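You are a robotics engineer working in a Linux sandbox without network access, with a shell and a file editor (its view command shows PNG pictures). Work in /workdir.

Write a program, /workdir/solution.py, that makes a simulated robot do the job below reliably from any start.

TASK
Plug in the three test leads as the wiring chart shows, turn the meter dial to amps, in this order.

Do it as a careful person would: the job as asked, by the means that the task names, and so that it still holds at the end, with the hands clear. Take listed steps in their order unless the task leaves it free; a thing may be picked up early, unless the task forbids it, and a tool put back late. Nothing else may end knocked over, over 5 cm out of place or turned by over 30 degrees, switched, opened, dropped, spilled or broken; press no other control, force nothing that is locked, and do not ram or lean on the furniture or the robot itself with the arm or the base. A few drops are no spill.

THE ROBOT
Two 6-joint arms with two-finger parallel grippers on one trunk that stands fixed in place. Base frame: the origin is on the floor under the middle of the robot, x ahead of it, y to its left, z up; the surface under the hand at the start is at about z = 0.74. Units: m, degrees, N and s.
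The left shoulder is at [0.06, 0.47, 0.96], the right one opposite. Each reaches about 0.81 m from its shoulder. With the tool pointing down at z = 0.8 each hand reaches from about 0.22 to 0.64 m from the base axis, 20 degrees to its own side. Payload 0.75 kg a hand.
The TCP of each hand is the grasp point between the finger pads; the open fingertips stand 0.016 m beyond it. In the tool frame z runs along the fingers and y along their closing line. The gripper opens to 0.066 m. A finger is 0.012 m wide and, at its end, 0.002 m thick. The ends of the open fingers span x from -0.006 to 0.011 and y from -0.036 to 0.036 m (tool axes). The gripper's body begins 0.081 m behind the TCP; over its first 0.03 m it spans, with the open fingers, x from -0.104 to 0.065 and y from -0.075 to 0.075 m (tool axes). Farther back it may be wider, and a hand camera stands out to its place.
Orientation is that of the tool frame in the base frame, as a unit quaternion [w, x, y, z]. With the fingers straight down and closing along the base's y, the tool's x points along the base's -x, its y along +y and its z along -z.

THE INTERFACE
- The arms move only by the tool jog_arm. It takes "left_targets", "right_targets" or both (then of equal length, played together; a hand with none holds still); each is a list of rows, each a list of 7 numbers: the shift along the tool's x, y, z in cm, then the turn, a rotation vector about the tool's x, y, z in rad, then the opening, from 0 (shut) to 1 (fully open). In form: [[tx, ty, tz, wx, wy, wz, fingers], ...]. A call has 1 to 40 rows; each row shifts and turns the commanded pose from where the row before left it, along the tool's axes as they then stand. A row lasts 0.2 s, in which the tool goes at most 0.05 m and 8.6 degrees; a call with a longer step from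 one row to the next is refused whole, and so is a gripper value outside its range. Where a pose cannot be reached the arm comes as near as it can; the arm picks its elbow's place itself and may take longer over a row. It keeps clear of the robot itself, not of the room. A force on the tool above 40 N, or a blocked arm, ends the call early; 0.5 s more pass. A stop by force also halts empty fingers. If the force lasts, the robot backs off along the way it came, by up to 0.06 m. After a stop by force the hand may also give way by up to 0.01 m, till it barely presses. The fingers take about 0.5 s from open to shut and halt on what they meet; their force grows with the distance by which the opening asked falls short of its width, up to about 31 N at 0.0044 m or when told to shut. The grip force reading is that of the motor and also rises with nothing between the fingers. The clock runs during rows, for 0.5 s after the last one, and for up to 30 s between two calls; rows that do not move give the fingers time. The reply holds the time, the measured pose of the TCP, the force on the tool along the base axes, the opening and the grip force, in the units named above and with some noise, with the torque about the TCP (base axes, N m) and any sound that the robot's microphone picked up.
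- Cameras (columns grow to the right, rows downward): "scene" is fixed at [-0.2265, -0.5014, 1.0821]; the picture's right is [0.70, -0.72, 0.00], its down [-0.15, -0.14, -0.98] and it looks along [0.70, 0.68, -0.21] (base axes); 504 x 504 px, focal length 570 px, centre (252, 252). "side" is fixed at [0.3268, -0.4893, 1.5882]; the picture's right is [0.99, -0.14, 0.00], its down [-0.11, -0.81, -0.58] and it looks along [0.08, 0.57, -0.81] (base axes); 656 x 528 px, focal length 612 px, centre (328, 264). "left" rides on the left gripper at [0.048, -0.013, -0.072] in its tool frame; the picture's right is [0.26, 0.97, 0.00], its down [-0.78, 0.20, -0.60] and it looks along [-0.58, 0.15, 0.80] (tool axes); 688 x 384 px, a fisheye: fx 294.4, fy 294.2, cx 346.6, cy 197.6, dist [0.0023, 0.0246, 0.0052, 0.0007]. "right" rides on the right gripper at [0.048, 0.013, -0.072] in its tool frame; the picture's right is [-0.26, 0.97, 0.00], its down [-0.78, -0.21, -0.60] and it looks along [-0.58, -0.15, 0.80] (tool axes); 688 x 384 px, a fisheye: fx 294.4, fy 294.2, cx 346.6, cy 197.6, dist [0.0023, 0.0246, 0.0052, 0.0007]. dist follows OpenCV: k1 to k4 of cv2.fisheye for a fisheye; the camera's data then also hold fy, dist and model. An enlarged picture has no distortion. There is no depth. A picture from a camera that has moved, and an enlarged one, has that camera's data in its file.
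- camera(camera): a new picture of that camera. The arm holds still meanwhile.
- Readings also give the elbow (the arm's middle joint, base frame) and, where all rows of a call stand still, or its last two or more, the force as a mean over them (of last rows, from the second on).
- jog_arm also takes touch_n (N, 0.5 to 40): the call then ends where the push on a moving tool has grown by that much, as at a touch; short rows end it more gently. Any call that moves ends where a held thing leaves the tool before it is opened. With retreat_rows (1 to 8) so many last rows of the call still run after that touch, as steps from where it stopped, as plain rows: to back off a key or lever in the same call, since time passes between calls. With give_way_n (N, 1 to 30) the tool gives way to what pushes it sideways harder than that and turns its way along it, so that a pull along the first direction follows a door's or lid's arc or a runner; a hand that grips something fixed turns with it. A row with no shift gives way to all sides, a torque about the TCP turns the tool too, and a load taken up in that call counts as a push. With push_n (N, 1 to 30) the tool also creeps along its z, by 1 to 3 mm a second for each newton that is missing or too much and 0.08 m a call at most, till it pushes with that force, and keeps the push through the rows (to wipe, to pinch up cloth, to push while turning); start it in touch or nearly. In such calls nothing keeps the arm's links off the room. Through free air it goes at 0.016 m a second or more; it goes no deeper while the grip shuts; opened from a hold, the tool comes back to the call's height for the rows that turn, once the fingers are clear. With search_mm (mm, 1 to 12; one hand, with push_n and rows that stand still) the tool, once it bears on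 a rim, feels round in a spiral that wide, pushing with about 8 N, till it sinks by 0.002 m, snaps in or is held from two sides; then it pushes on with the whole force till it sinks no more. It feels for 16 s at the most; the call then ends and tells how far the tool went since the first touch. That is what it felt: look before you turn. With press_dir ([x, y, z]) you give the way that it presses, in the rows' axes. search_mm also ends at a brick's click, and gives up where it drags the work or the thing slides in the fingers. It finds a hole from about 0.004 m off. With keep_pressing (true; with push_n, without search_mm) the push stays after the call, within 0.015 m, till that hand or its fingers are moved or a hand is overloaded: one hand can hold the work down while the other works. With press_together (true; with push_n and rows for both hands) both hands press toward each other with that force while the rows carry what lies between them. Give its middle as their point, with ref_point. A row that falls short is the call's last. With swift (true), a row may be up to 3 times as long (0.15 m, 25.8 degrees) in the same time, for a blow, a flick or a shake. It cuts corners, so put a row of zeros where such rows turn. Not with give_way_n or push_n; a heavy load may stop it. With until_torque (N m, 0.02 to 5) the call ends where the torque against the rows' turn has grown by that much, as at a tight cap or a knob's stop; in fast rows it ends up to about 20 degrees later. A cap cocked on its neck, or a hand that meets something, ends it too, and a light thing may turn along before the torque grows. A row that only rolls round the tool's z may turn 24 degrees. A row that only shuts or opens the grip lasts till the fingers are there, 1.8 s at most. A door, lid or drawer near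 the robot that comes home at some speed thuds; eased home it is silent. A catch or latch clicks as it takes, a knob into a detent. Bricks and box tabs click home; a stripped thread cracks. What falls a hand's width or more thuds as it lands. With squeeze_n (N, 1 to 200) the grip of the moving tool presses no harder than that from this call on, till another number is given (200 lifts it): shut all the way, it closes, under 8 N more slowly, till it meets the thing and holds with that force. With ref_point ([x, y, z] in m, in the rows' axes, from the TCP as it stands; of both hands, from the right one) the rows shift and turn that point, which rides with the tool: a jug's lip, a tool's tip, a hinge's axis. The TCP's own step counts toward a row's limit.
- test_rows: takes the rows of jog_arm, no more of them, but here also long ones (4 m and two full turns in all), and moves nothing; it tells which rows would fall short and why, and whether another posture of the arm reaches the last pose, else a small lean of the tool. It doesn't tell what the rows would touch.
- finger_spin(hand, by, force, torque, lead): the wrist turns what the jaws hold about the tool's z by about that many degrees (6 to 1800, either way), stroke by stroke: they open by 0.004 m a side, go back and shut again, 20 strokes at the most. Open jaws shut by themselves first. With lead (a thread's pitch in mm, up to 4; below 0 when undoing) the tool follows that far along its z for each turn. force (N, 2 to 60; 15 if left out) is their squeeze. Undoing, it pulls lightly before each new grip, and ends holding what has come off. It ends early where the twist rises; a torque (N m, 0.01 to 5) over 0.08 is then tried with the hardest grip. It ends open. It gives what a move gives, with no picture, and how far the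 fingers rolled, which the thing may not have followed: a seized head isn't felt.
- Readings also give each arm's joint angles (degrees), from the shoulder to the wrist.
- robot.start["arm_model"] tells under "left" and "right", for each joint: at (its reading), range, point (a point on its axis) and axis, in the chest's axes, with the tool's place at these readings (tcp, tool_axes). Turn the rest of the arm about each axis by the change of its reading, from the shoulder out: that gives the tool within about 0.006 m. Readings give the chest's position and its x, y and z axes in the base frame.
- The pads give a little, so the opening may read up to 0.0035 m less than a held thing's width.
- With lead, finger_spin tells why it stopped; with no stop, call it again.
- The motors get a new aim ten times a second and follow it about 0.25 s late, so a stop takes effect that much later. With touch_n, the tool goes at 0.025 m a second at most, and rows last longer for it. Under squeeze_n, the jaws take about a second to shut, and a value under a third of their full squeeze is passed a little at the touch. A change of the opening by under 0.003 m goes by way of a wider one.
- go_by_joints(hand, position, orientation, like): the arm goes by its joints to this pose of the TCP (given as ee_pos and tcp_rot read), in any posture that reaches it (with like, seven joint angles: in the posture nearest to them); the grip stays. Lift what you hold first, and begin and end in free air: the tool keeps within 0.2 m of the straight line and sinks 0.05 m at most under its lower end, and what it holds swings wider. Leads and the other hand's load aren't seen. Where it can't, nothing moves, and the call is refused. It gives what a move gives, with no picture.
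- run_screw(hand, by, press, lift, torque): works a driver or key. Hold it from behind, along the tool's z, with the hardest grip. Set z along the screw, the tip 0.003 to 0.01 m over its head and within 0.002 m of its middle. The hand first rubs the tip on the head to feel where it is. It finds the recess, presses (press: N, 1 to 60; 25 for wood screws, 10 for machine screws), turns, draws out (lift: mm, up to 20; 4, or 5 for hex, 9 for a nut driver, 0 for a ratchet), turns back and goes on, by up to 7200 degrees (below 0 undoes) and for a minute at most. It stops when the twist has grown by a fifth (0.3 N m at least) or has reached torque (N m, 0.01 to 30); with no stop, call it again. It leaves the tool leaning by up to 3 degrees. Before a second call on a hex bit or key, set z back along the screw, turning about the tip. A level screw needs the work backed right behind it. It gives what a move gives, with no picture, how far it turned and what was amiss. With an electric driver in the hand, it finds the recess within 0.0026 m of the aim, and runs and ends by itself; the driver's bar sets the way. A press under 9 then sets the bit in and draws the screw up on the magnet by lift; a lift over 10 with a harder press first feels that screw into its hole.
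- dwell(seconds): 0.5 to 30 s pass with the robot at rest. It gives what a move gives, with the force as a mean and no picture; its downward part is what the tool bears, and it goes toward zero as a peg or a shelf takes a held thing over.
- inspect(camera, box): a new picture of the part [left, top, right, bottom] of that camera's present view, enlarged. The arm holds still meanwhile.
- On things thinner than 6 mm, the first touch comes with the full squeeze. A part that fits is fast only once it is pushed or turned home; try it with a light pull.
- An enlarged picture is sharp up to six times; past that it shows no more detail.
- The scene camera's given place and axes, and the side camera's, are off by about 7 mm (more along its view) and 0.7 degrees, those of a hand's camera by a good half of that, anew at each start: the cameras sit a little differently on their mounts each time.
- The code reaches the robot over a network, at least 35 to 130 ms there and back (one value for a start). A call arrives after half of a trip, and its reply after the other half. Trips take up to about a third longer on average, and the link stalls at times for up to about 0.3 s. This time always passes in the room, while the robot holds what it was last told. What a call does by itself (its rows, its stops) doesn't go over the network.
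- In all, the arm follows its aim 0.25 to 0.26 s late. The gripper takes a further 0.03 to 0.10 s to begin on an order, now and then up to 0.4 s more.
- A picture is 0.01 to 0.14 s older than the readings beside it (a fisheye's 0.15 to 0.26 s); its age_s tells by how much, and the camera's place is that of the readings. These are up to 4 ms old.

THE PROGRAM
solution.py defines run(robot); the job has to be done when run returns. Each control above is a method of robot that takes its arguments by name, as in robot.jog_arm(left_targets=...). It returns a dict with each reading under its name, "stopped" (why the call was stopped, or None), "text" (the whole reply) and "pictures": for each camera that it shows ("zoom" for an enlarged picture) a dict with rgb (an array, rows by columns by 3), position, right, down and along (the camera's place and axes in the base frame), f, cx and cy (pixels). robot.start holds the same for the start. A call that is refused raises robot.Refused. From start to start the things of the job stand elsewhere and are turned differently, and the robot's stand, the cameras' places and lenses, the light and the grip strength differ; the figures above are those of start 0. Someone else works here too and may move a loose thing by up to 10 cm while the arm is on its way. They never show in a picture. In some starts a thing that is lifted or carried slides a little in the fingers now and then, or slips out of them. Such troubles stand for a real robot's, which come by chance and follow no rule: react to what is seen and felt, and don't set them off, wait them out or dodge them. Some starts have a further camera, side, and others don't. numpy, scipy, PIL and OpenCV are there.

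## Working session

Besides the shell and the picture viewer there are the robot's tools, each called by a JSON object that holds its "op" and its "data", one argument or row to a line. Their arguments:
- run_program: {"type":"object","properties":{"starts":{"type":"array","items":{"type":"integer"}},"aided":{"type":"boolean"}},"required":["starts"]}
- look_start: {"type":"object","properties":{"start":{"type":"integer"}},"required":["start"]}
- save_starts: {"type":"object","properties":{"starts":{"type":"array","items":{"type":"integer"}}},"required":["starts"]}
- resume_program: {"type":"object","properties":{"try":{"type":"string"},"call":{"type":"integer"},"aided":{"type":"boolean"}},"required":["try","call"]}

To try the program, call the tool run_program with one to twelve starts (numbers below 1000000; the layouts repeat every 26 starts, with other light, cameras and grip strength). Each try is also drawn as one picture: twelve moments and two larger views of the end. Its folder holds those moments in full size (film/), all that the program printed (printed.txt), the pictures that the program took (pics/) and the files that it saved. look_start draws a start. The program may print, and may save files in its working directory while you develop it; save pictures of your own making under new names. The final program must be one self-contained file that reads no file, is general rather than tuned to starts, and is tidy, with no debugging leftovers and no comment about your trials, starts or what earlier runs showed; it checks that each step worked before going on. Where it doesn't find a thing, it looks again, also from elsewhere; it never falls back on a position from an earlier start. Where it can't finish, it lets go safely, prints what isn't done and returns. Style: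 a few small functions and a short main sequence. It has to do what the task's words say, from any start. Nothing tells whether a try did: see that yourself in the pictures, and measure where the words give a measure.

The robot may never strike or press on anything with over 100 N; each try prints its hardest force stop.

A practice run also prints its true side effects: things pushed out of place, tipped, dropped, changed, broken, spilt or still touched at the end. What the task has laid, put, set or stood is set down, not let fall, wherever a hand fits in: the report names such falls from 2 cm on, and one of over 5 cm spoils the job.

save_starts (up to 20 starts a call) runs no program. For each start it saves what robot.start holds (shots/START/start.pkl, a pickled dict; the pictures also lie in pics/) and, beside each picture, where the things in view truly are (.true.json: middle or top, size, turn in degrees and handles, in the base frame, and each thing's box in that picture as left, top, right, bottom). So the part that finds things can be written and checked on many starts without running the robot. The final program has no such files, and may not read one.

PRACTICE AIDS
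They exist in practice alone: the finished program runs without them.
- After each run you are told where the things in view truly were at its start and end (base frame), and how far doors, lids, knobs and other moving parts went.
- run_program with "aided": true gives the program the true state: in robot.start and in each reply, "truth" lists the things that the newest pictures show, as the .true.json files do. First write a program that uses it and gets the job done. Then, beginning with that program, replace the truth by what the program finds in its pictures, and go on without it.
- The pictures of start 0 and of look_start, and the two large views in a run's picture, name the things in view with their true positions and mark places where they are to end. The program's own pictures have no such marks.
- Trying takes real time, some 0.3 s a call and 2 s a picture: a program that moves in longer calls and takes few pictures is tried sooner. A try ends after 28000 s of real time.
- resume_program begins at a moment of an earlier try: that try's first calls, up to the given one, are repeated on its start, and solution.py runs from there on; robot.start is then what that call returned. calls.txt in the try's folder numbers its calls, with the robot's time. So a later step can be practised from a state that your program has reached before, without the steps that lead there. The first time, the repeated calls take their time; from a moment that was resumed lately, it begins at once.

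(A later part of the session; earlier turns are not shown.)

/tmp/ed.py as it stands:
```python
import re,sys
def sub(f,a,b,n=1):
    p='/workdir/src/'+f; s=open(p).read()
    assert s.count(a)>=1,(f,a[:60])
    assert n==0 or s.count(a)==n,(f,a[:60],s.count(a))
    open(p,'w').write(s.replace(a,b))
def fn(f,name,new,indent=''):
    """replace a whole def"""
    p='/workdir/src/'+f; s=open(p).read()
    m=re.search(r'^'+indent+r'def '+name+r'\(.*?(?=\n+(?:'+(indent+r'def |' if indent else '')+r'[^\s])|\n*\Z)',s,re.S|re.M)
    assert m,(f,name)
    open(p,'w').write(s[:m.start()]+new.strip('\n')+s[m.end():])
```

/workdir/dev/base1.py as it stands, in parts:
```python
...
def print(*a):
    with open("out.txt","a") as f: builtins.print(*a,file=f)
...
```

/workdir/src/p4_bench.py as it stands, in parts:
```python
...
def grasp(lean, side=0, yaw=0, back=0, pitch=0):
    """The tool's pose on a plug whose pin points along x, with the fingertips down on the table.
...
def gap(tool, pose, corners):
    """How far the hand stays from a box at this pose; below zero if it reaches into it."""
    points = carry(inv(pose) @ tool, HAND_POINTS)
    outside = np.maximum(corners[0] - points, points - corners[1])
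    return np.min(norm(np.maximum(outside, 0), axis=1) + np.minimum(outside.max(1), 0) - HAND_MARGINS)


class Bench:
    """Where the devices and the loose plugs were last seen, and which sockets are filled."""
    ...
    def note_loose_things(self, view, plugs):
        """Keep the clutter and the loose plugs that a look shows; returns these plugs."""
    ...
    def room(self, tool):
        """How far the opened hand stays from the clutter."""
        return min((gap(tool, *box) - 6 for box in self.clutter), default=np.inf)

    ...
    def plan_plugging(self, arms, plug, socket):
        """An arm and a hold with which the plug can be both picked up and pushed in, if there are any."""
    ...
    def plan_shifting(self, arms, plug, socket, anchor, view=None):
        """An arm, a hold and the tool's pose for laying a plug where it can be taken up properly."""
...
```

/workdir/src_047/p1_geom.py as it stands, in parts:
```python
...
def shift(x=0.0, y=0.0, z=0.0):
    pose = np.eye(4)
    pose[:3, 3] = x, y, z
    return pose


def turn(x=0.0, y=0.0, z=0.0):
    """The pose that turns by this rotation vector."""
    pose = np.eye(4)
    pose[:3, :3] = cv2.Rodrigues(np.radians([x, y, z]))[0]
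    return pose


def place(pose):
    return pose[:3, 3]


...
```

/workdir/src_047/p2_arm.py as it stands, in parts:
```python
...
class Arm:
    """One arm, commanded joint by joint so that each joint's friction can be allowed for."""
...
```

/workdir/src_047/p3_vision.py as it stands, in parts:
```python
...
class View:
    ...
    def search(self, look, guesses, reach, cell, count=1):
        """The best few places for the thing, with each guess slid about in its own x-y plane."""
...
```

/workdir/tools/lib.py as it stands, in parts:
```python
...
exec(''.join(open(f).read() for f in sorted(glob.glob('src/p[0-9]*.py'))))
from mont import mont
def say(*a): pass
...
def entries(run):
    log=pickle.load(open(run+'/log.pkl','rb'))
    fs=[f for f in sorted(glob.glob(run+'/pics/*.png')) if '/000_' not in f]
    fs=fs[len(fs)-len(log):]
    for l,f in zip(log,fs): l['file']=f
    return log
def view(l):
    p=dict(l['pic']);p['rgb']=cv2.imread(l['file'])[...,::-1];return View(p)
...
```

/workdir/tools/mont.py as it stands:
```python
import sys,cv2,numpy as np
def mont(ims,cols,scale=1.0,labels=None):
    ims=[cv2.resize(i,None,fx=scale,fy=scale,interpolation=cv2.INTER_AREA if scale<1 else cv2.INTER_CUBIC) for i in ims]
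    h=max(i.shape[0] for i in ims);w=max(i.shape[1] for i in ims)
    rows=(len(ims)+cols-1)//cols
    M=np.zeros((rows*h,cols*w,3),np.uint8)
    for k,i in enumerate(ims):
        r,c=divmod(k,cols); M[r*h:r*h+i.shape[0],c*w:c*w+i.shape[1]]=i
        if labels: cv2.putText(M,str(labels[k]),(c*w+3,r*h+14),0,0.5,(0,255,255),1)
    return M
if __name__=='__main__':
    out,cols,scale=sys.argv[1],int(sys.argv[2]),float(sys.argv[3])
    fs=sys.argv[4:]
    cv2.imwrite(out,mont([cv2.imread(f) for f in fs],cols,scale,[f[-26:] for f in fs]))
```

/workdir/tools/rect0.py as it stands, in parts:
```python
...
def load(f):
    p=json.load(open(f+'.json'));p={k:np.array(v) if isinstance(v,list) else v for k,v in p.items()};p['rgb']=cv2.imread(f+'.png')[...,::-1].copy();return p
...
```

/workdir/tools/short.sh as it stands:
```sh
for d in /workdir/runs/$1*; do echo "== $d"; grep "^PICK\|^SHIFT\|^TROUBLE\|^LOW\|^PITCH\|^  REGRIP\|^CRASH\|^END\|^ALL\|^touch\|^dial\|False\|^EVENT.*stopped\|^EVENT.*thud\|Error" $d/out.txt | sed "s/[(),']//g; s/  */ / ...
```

```bash
cd /workdir && sed -n 331,620p src/p5_job.py; cat src/dbg.py
```

```text
    plug, taken = hand.load
    hand.travel(above(tool, 55), above(tool, 24))
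    touch_down(hand, tool)
    hand.relax()
    hand.grip(24)
    hand.load = None
    hand.bench.plugs.append(plug._replace(pose=tool @ inv(taken) @ plug.pose))
    hand.move(above(hand.pose, 90))


def sight_socket(hand, socket, bearing, reach):
    """Find the socket from close by, level the hand by its device, and return the frame of its mouth."""
    device, bench = socket[0], hand.bench
    view, look, face = hand.see(WIDE), FACES[device]._replace(window=SOCKET_ROWS[device]), bench.faces[device]
    row = shift(y=SOCKETS[device][socket[1]][1])
    guesses = [face @ row @ shift(z=z) @ turn(z=yaw) @ inv(row) for yaw, z in grid((-6, 0, 6), range(-18, 19, 6))
               if max(abs(yaw), abs(z)) < reach / 2]
    score, face = view.align(look, view.search(look, guesses, reach, 1.2)[0], (1.2, 0.6, 0.3))
    if score < 0.35: say("LOW socket", score)  #D
    if score < 0.35:
        raise Trouble(f"the {device} isn't where it was seen")
    note(face=face, socket=socket)  #D
    old = bench.socket(*socket, bearing)  #D
    bench.faces[device] = hand.level(upright(device, face), UP) @ face
    say("socket", round(score, 2), "moved", place(inv(old) @ bench.socket(*socket, bearing)), "tilt", rotation_vector(hand.tilt))  #D
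    return bench.socket(*socket, bearing)


def depth_in(hand, pin, mouth):
    return place(inv(mouth) @ hand.pose @ pin)[0]


def push_home(hand, pin, mouth):
    """Push harder and harder until the pin snaps home, wiggling it where it sticks; give up if it stands on the face."""
    start = inv(mouth) @ hand.pose @ pin
    attitude, depth, force = start, start[0, 3], 1
    wiggles = itertools.cycle(np.roll(CIRCLE[::9], 1, axis=1))
    for needed in [-PIN_LENGTH] * 5 + [2] * 5 + [INSIDE] * 6:
        before, depth = depth, depth_in(hand, pin, mouth)
        if hand.snapped or force > 22 or not needed < depth < PIN_LENGTH + 10:
            break
        if force > 11 and depth < before + 1:
            attitude = turn(*next(wiggles) * np.interp(depth, (INSIDE, 12), (5, 2.5)))
        elif force < 12 and depth > INSIDE:
            attitude = np.eye(4)
        force = force + 2 if depth > INSIDE else min(force + 2, 12)
        hand.press(pin, mouth @ tilted(shift(depth, *start[1:3, 3]), attitude[:3, :3]), force)
        trace(f"push {force}", hand, pin, mouth)  #D
    hand.press(pin, hand.pose @ pin, 7 if hand.snapped else 4)


def as_felt(hand, pin, mouth):
    """A picture leaves open how far off the pin's tip is; the depth at which it met the face tells."""
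    eye, tip = (place(inv(mouth) @ hand.pose @ frame) for frame in (hand.mount, pin))
    say("touch", tip, "on face", tip + (eye - tip) * tip[0] / (tip[0] - eye[0]))  #D
    note(pin=pin)  #D
    return shift(*(place(pin) - place(hand.mount)) * np.interp(tip[0], (-4, 2, 3.5), (-4, 2, 0)) / (eye[0] - tip[0])) @ pin


def regrip(hand, pin, mouth):
    """Let go of a plug that sticks askew, so that it lines up with the hole, and take it again; returns its pin."""
    depth = min(depth_in(hand, pin, mouth), 12)
    hand.relax()
    hand.grip(16)
    for _ in range(3):
        if distance(hand.pose @ pin, mouth @ shift(depth - 0.5)) > 2:
            hand.nudge(pin, mouth @ shift(depth - 0.5), np.zeros(3))
    hand.tare()
    hand.grip(0)
    trace(f"REGRIP {depth:.1f} {hand.width:.1f}", hand, pin, mouth)  #D
    check_grip(hand)
    return pin @ shift(depth - depth_in(hand, pin, mouth))


def seat(hand, pin, socket, bearing):
    """Push the pin home, and again while a picture shows it part of the way in; false if it stands on the face."""
    mouth = hand.bench.socket(*socket, bearing)
    for needed in [3] + [INSIDE] * 4:
        push_home(hand, pin, mouth)
        if hand.snapped:
            break
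        with contextlib.suppress(Trouble):  # The fingers may hide the socket by now.
            mouth = sight_socket(hand, socket, bearing, 8)
        if depth_in(hand, pin, mouth) < needed:
            return False
        if depth_in(hand, pin, mouth) > INSIDE:
            pin = regrip(hand, pin, mouth)
    return True


def feed(hand, pin, socket, bearing):
    """Set the pin into the socket and seat it; if it lands on the face, lift it and aim a little differently."""
    for aim in ((0, 0.3), (0, 0.8), (0, -1.2), (0.8, 2), (-1, 0), (1, -2)):
        mouth = hand.bench.socket(*socket, bearing) @ shift(0, *aim)
        hand.move(mouth @ shift(-20) @ inv(pin), mouth @ shift(-11) @ inv(pin), step=10)
        hand.nudge(pin, mouth @ shift(-7), mouth[:3, 0])
        hand.tare()
        check_grip(hand)
        mouth = sight_socket(hand, socket, bearing, 8)
        note(pin=pin)  #D
        advance(hand, pin, mouth @ shift(0, *aim), 2.5, -3.5)
        if seat(hand, pin, socket, bearing):
            return
        pin = as_felt(hand, pin, hand.bench.socket(*socket, bearing))


def plug_in(hand, held, socket):
    bench = hand.bench
    mark(bench, hand, held=held, socket=socket)  #D
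    bearing = bench.best_bearing(hand, socket, inv(held))[1]
    pin, mouth = held @ PIN_TIP, bench.socket(*socket, bearing)
    say("INSERT", socket, hand.side, "bearing", np.round(bench.best_bearing(hand, socket, inv(held))), hand.inverse(mouth @ inv(pin)).round())  #D
    hand.travel(shift(*mouth[:3, :3] @ (-30, 0, 25)) @ facing(mouth, pin), facing(mouth, pin))
    check_grip(hand)
    sight_socket(hand, socket, bearing, 40)
    hand.snapped = False
    with contextlib.suppress(Trouble):
        feed(hand, pin, socket, bearing)
    say("RESULT", socket, hand.snapped)  #D
    hand.relax()
    mouth = bench.socket(*socket, bearing)
    if hand.snapped or socket[0] != "supply" and depth_in(hand, pin, mouth) > INSIDE:  # A pull would lift a light device.
        hand.load = None
        hand.grip(19)
    elif depth_in(hand, pin, mouth) > -5:
        hand.move(shift(*-30 * mouth[:3, 0]) @ hand.pose, step=4)
    if not hand.snapped:
        raise Trouble(f"the plug didn't go into {socket[0]} {socket[1]}")
    bench.filled.add(socket)
    bench.tried.clear()
    hand.move(hand.pose @ shift(z=-30), shift(z=40) @ hand.pose @ shift(z=-70), step=12)
    hand.reset_tilt()


def connect(hands, bench, colour):
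    """Plug in a loose end of a lead, or lay it where it can be taken; true once both ends are in."""
    socket = next((socket for socket in WIRING[colour] if socket not in bench.filled), None)
    if socket is None:
        return True
    anchor = next((bench.socket(*other) for other in WIRING[colour] if other in bench.filled), None)
    plug = find_plug(hands, bench, colour, 1 if socket == WIRING[colour][0] else -1)
    plan = bench.plan_plugging(hands, plug.pose, socket)
    if plan and bench.fumbles % 2 == 0:
        hand, hold = plan
        say("PICK", colour, brief(plug.pose), hand.side, "for", socket, np.array(hold))  #D
        plug_in(hand, pick_up(hand, plug, hold), socket)
    else:
        hand, _, spot = bench.plan_shifting(hands, plug.pose, socket, anchor)
        hand.look_at(place(spot))
        hand, hold, spot = bench.plan_shifting(hands, plug.pose, socket, anchor, bench.view)
        say("SHIFT", colour, brief(plug.pose), hand.side, "to", brief(spot), np.array(hold))  #D
        (tow_plug if hold.back else shift_plug)(hand, plug, hold, spot)
    return bench.filled >= set(WIRING[colour])


# ---------------------------------------------------------------- the dial


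def sight_dial(hand, reach):
    """Find the meter from above; returns how far its dial stands turned from OFF."""
    view, look, face = hand.see(WIDE), FACES["meter"], hand.bench.faces["meter"]
    guesses = [face @ shift(z=z) @ turn(z=yaw) for yaw in range(-15, 16, 5) for z in (-12, 0, 12)]
    score, face = view.align(look, view.search(look, guesses, reach, 1.5)[0], (1.5, 0.8, 0.5))
    if score < 0.35:
        raise Trouble("the meter isn't where it was seen")
    guesses = [face @ DIAL_TOP @ turn(z=180 - angle) for angle in range(-6, 142, 3)]
    pointer = view.search(DIAL, guesses, 1.5, 0.5)[0]
    if view.align(DIAL, pointer, [0.5], (2, 2, 0.1, 0.1, 0.1, 2))[0] < 0.4:
        raise Trouble("the dial's pointer doesn't show")
    note(dial=pointer)  #D
    say("dial", round(score, 2), "moved", place(inv(hand.bench.faces["meter"]) @ face), rotation_vector(inv(hand.bench.faces["meter"]) @ face), "angle", round(-heading(-(inv(face) @ pointer)[:, 0])))  #D
    hand.bench.faces["meter"] = hand.level(upright("meter", face), UP) @ face
    return -heading(-(inv(face) @ pointer)[:, 0])


def turn_dial(hands, bench):
    """Push the tail of the dial's bar round with shut fingers; true if the dial then points at amps.

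    The hand leans in from the side without leads and doesn't roll, so that it can't wind one up.
    """
    hand = nearest(hands, place(bench.faces["meter"]))

    def finger(bearing, angle, radius, height):
        top = bench.faces["meter"] @ DIAL_TOP @ shift(*carry(turn(z=-angle), (radius, 7, height)))
        return top @ turn(z=bearing) @ turn(y=215) @ inv(FINGERTIPS)

    def merit(bearing):
        return min(hand.slack(finger(bearing, AMPS, 14, -5)), 16) + bearing / 5 - 6 * bench.staleness(hand, (0, 0, bearing, 0))

    bearing = max(range(-20, 21, 5), key=merit)
    bench.tried[hand.side, (0, 0, bearing, 0)] += 1
    hand.opening = 0.5
    hand.travel(finger(bearing, 0, 55, 70))
    angle = sight_dial(hand, 60)
    for overshoot in (14, 24):
        if angle > AMPS - 2:
            break
        hand.move(finger(bearing, 0, 45, 45))
        angle = sight_dial(hand, 20)
        hand.move(finger(bearing, angle - 30, 16, 12), finger(bearing, angle - 30, 14, -2), step=10)
        say("at dial", bearing, place(inv(bench.faces["meter"] @ DIAL_TOP) @ hand.pose @ FINGERTIPS), hand.joints.round())  #D
        for turned in np.arange(AMPS + overshoot, angle - 30, -15)[::-1]:
            hand.nudge(FINGERTIPS, finger(bearing, turned, 14, -5) @ FINGERTIPS, np.zeros(3))
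            say("  turn", turned, place(turn(z=turned) @ inv(bench.faces["meter"] @ DIAL_TOP) @ hand.pose @ FINGERTIPS), hand.strain(FINGERTIPS), hand.force)  #D
        hand.move(finger(bearing, AMPS - 25, 15, 10), finger(bearing, 0, 20, 65), finger(bearing, 0, 55, 70), step=12)
        angle = sight_dial(hand, 40)
    hand.reset_tilt()
    return angle > AMPS - 4


# ---------------------------------------------------------------- the job


def let_go(hand):
    """After a mishap, lay a held plug back where it came from and lift the hand clear."""
    if distance(hand.pose, hand.rest_pose) < 30:
        return
    try:
        hand.relax()
        hand.reset_tilt()
        if not (hand.load and hand.width > 2):
            hand.load = None
            hand.grip(19)
        hand.move(hand.pose @ shift(z=-20), shift(z=30) @ hand.pose @ shift(z=-35), step=15)
        if hand.adrift:
            hand.rebase()
        if hand.load:
            lay_down(hand, hand.load[1])
    finally:
        hand.load = None
        hand.grip(24)


def persist(step, hands, bench, *details):
    """Repeat a step until it says that it is done, looking anew after each mishap."""
    mishaps = (Trouble, hands[0].robot.Refused)
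    for _ in range(9):
        try:
            find_devices(hands, bench)
            mark(bench, hands[0])  #D
            if step(hands, bench, *details):
                return True
        except mishaps as mishap:
            print(f"Trying again: {mishap}")
            say(f"TROUBLE #{SPY[0].n}", mishap)  #D
            bench.unseen = set(FACES)
            for hand in hands:
                with contextlib.suppress(*mishaps):
                    let_go(hand)
            if any(hand.stops > 3 for hand in hands):  # A hand that is caught would only drag things about.
                break
    return False


def wire_up(hands, bench):
    """Plug in whichever lead isn't in its sockets; after that, all devices have to be looked at anew."""
    wired = all(persist(connect, hands, bench, colour) for colour in bench.order)
    bench.unseen = set(FACES)
    return wired


def run(robot):
    bench = Bench()
    hands = [Hand(robot, side, bench) for side in ("left", "right")]
    hands[0].other, hands[1].other = hands[::-1]
    restore(bench, hands)  #D
    surveyed = persist(order_leads, hands, bench)
    wired = surveyed and wire_up(hands, bench) and wire_up(hands, bench)  # The second round checks the first.
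    if wired and persist(turn_dial, hands, bench):
        print("All three leads are plugged in, and the dial points at amps.")
        say("ALL DONE")  #D
    else:
        empty = [" ".join(socket) for sockets in WIRING.values() for socket in sockets if socket not in bench.filled]
        print("Not done:", ", ".join([f"the plug for {socket}" for socket in empty] + ["the dial"]))
    for hand in hands:
        with contextlib.suppress(Trouble, robot.Refused):
            hand.park()

# ================================================================ development aids
import builtins, pickle, time, traceback
np.set_printoptions(precision=1, suppress=True, linewidth=200)
LOG = []; SPY = []; CALLS = []
def say(*a):
    with open("out.txt", "a") as f: builtins.print(*a, file=f)
def note(**k): LOG[-1].update({a: np.array(b) if isinstance(b, np.ndarray) else b for a, b in k.items()})
def brief(T): return "(%d %d %d|%d)" % (*place(T).round(), heading(T[:, 0]))
def trace(tag, hand, held, frame): say("  " + tag, place(inv(frame) @ hand.pose @ held), rotation_vector(inv(frame) @ hand.pose @ held).round().astype(int), "s", (hand.strain(held) @ frame[:3, :3]).round().astype(int), "F", (-hand.force @ frame[:3, :3]).round().astype(int))
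STATE = None
def mark(bench, hand, **extra):
    say("MARK", SPY[0].n, 't', SPY[0].last['time'])
    pickle.dump((SPY[0].n, dict(bench.__dict__, view=None, plugs=[tuple(p) for p in bench.plugs]), {h.side: {k: (tuple(v[0]), v[1]) if k == 'load' and v else v for k, v in h.__dict__.items() if k not in ('robot', 'bench', 'other')} for h in (hand, hand.other)}, hand.side, extra), open(f'state{SPY[0].n}.pkl', 'wb'))
def restore(bench, hands):
    if STATE:
        import base64
        SPY[0].n, b, hs, side, extra = pickle.loads(base64.b64decode(STATE))
        bench.__dict__.update(b, plugs=[Plug(*p) for p in b['plugs']])
        for h in hands: h.__dict__.update(hs[h.side]); h.load = h.load and (Plug(*h.load[0]), h.load[1])
        if extra: plug_in(hands[side == 'right'], **extra)
class Spy:
    def __init__(s, robot):
        s.r = robot; s.Refused = robot.Refused; s.n = 0; s.t0 = time.time(); SPY.append(s)
        s.start = s.last = robot.start if 'time' in robot.start else robot.dwell(seconds=0.5)
    def __getattr__(s, name):
        def call(**k):
            if s.last['time'] > 1300: raise RuntimeError('too long')
            r = getattr(s.r, name)(**k); s.n += 1
            if 'time' in r:
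                s.last = r; d = k.get('hand', 'left' if 'left_targets' in k else 'right')
                extra = [l for l in r['text'].split('\n') if l and not l.startswith(('time:', 'left_', 'right_', 'chest', 'stops so far', 'left joints', 'right joints'))]
                say(f"   #{s.n} {d[0]}{len(k.get(d+'_targets',[]))} t={r['time']} rt={time.time()-s.t0:.0f} p={np.multiply(r[d+'_ee_pos'],1000)} q={np.delete(r[d+'_joint angles'],2).round().astype(int)} F={np.array(r[d+'_wrist_force'])} w={r[d+'_width']*1000:.1f}")
                if extra or r['stopped']: say(f"EVENT #{s.n}", r['stopped'] or '', [e for e in extra if e != r['stopped']])
            for key, p in r.get('pictures', {}).items():
                q = dict(p); q['rgb'] = None
                LOG.append(dict(n=s.n, key=key, args=k, pic=q, truth=r.get('truth'), state={a: b for a, b in s.last.items() if a not in ('pictures', 'text', 'truth')}))
                say(f"   #{s.n} pic")
            return r
        return call
_run = run
def run(robot):
    try: _run(Spy(robot))
    except Exception: say("CRASH", traceback.format_exc()[-700:])
    finally:
        say("END t", SPY[0].last['time'], "rt", round(time.time() - SPY[0].t0)); pickle.dump(LOG, open('log.pkl', 'wb')); pickle.dump(CALLS, open('calls.pkl', 'wb'))
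```

```bash
cd /workdir && sed -i 's/^from mont import mont$/from mont import mont\ndef say(*a): pass/' tools/lib.py && python3 tools/t24.py
```

```text
[(300.0, 434.0, 42.0, 40.0), (439.0, 388.0, 35.0, 42.0), (303.0, 365.0, 44.0, 45.0), (449.0, 456.0, 44.0, 40.0), (372.0, 541.0, 33.0, 33.0), (645.0, -91.0, 25.0, 24.0), (673.0, -15.0, 24.0, 23.0)]
(40, 14, 24) true gap 2 room -6 ease 13
(40, 0, 24) true gap 9 room 0 ease 12
(40, 0, 12) true gap 9 room 4 ease -0
(40, 7, 12) true gap 6 room 2 ease 12
(40, 0, 0) true gap 12 room 8 ease -10
(40, 7, 0) true gap 9 room 6 ease -0
(33, 0, 12) true gap 10 room 1 ease -3
(26, 0, 0) true gap 10 room 0 ease -10
Hold(lean=np.float64(40.0), side=np.float64(14.0), yaw=np.float64(0.0), back=np.float64(0.0))
Hold(lean=np.float64(40.0), side=np.float64(0.0), yaw=np.float64(15.0), back=np.float64(0.0)) [402.1 242.7 756.2] 1.7999300956726074
[(302.0, 434.0, 40.0, 40.0), (440.0, 387.0, 34.0, 43.0), (303.0, 367.0, 44.0, 45.0), (450.0, 456.0, 43.0, 39.0), (373.0, 541.0, 32.0, 33.0), (645.0, -92.0, 23.0, 24.0), (672.0, -17.0, 23.0, 23.0)]
(40, 14, 24) true gap 2 room -4 ease 13
(40, 0, 24) true gap 9 room 1 ease 12
(40, 0, 12) true gap 9 room 6 ease -0
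(40, 7, 12) true gap 6 room 3 ease 12
(40, 0, 0) true gap 12 room 9 ease -10
(40, 7, 0) true gap 9 room 7 ease -0
(33, 0, 12) true gap 10 room 2 ease -3
(26, 0, 0) true gap 10 room 2 ease -10
Hold(lean=np.float64(40.0), side=np.float64(14.0), yaw=np.float64(0.0), back=np.float64(0.0))
Hold(lean=np.float64(40.0), side=np.float64(0.0), yaw=np.float64(15.0), back=np.float64(0.0)) [378.6 263.6 756.2] 2.6261298656463623
```

```bash
cd /workdir && for r in 047_start226 047_start252; do echo == $r; sh tools/short.sh $r | cut -c1-200 | head -60; done; ls runs/047_start226
```

```text
== 047_start226
== /workdir/runs/047_start226
PICK yellow 348 259 745|107 left for jig + [40. 0. 0. 0.]
PICK yellow 424 -118 749|173 right for meter COM [ 26. 0. -24. 0.]
PICK black 479 251 741|76 left for supply - [40. 0. 0. 0.]
SHIFT black 363 -158 741|-105 right to 290 136 757|89 [29. 0. 0. 0.]
PICK black 291 172 746|92 left for jig - [40. 0. 0. 0.]
touch [ 0. 0.3 -3.4] on face [ 0. 0.3 -3.4]
PICK red 253 338 743|93 left for supply + [40. 0. 24. 0.]
PICK red 267 -171 743|-92 right for meter A [ 40. 0. -12. 0.]
dial 0.7 moved [ 0.5 -0.3 1.4] [ 1.4 2.6 -1.1] angle 0
dial 0.67 moved [-1.1 0.4 1.7] [-0.1 0.1 -0.2] angle 0
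dial 0.69 moved [-2.3 1.3 -0.4] [ 0. 0.1 -1.2] angle 135
ALL DONE
END t 570.5 rt 622
== 047_start252
== /workdir/runs/047_start252
PICK yellow 348 260 745|107 left for jig + [40. 0. 0. 0.]
PICK yellow 419 -115 752|173 right for meter COM [ 26. 0. -24. 0.]
PICK black 479 251 742|76 left for supply - [40. 0. 0. 0.]
SHIFT black 363 -159 741|-104 right to 290 135 757|90 [29. 0. 0. 0.]
PICK black 293 170 745|92 left for jig - [40. 0. 0. 0.]
PICK red 254 338 743|93 left for supply + [40. 0. 24. 0.]
PICK red 265 -177 744|-91 right for meter A [ 40. 0. -24. 0.]
dial 0.69 moved [1.7 1.2 2.1] [ 0.6 1.6 -0.7] angle 0
dial 0.67 moved [-0.5 0.4 0.1] [ 0.2 0.1 -0. ] angle 0
dial 0.7 moved [-2.2 1.1 0.1] [-0.1 -0.1 -1. ] angle 135
ALL DONE
END t 555.2 rt 598
calls.pkl
calls.txt
film
film.png
log.pkl
out.txt
pics
printed.txt
solution.py
state118.pkl
state142.pkl
state173.pkl
state19.pkl
state194.pkl
state226.pkl
state245.pkl
state267.pkl
state288.pkl
state315.pkl
state321.pkl
state38.pkl
state57.pkl
state76.pkl
state8.pkl
state97.pkl
```

{"op": "look_start", "data": {
  "start": 278
}}

```text
time: 0.0
left_ee_pos: [0.2846, 0.0562, 1.0539]
left_tcp_rot: [-0.004, 0.001, 1.0, 0.006]
left_wrist_force: [0.3, -0.7, 0.4]
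left_wrist_torque: [-0.01, 0.02, 0.0]
left_width: 0.066
left_grip_force: 0.1
left_joint angles: [61.5, 24.1, 0.0, 57.4, 0.0, 99.3, 61.4]
left_elbow: [0.1441, 0.3151, 1.21]
right_ee_pos: [0.2995, -0.1893, 1.0901]
right_tcp_rot: [-0.003, 0.0, 1.0, -0.003]
right_wrist_force: [0.3, 0.9, -0.7]
right_wrist_torque: [-0.03, 0.03, -0.01]
right_width: 0.066
right_grip_force: 0.1
right_joint angles: [49.6, 2.5, 0.0, 81.2, 0.0, 96.8, 49.5]
right_elbow: [0.1072, -0.4151, 1.2569]
chest position: [0.0002, -0.0, 0.96]
chest axes: [[1.0, -0.0002, 0.0], [0.0002, 1.0, 0.0], [0.0, 0.0, 1.0]]
pictures: runs/048_start278/pics/000_scene.png, runs/048_start278/pics/000_right.png, runs/048_start278/pics/000_left.png, runs/048_start278/pics/000_side.png
```

View /workdir/runs/048_start278/pics/000_side.png

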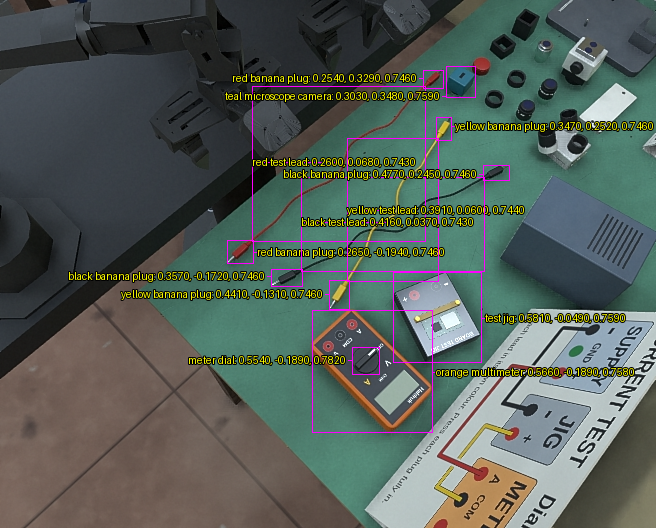

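```bash
cd /workdir && cat > tools/t25.py <<'EOF'
from lib import *
class R: start=pickle.load(open('shots/0/start.pkl','rb'))
A=[Arm(R,'left'),Arm(R,'right')]
p=shift(254,329,746)@turn(z=93); cube=(shift(303,348,740)@turn(z=6),((-19,-19,0),(19,19,38)))
for run in ('047_start226','047_start252'):
    b=Bench(); n=0; looks=[]
    for t in open('runs/'+run+'/out.txt'):
        if t.endswith(' pic\n'): n=int(t.split()[0][1:])
        if t.startswith('LOOK'): looks.append(n)
        if t.startswith('MARK'): m=t.split()[1]
        if t.startswith('PICK red'): break
    b.__dict__.update(pickle.load(open(f'runs/{run}/state{m}.pkl','rb'))[1],clutter=[],plugs=[])
    for l in entries('runs/'+run):
        if l['n'] in looks: v=view(l); v.pose=l['pose']; b.note_loose_things(v,[])
    q=shift(253,338,743)@turn(z=93)
    for margin in (6,9,12):
        b.room=lambda tool: min((gap(tool, *box) - margin for box in b.clutter), default=np.inf)
        pl=b.plan_plugging(A,q,('supply','+')); a,h,T=b.plan_shifting(A,q,('supply','+'),None)
        print(margin, pl and (np.array(pl[1]), round(gap(p@grasp(*pl[1]),*cube))), np.array(h), round(gap(p@grasp(*h),*cube)), place(T))
EOF
python3 tools/t25.py
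```

```text
6 (array([40., 14.,  0.,  0.]), 6) [40.  0. 15.  0.] 9 [402.1 242.7 756.2]
9 None [40. 10.  0.  0.] 8 [402.1 242.7 756.2]
12 None [29.  0. 40. 45.] 32 [361.7 229.6 756.9]
6 (array([40., 14.,  0.,  0.]), 6) [40.  0. 15.  0.] 9 [378.6 263.6 756.2]
9 (array([40., 14.,  0.,  0.]), 6) [40. 10.  0.  0.] 8 [378.6 263.6 756.2]
12 None [40. 10.  0.  0.] 8 [378.6 263.6 756.2]
```

```bash
cd /workdir && cat > tools/t26.py <<'EOF'
import glob,re,ast,sys
import numpy as np
for r in sorted(glob.glob(f'runs/{sys.argv[1]}*/out.txt')):
    cl=[];res=[]
    for t in open(r):
        if t.startswith('   clutter'):
            new=ast.literal_eval(t[11:]); cl=new+[o for o in cl if all(np.hypot(o[0]-n[0],o[1]-n[1])>30 for n in new)]
        if t.startswith(('PICK','SHIFT')):
            x,y=map(int,re.search(r'\((-?\d+) (-?\d+)',t).groups())
            near=[tuple(map(int,c)) for c in cl if np.hypot(max(0,abs(c[0]-x)-c[2]/2),max(0,abs(c[1]-y)-c[3]/2))<70]
            if near: res.append((t.split()[1],x,y,near))
    print(r[5:-8],res, 'mid', [tuple(map(int,c)) for c in cl if 230<c[0]<500 and -200<c[1]<300])
EOF
python3 tools/t26.py 045; python3 tools/t26.py 047
```

```text
045_start184 [] mid []
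045_start187 [] mid []
045_start189 [] mid []
045_start191 [] mid []
045_start196 [] mid []
045_start200 [] mid []
045_start206 [] mid []
045_start207 [] mid []
047_start210 [] mid []
047_start217 [('black', 408, 302, [(505, 230, 87, 84)])] mid []
047_start222 [] mid []
047_start226 [('red', 253, 338, [(303, 364, 44, 45)])] mid []
047_start229 [] mid []
047_start231 [] mid []
047_start236 [] mid []
047_start252 [('red', 254, 338, [(303, 366, 44, 45)])] mid []
```

```bash
cd /workdir && cp tools/ed.py /tmp/ed.py && cat > /tmp/e7.py <<'EOF'
from ed import *
sub('p4_bench.py','gap(tool, *box) - 6 for box in self.clutter','gap(tool, *box) - 14 for box in self.clutter')
EOF
python3 /tmp/e7.py && sh tools/build.sh && grep -n "box) - 14" solution.py; python3 -c "print([(s,s%26) for s in (278,262,255,257,260,261,263,264,266,268,270,271)])"
```

```text
611:        return min((gap(tool, *box) - 14 for box in self.clutter), default=np.inf)
[(278, 18), (262, 2), (255, 21), (257, 23), (260, 0), (261, 1), (263, 3), (264, 4), (266, 6), (268, 8), (270, 10), (271, 11)]
```

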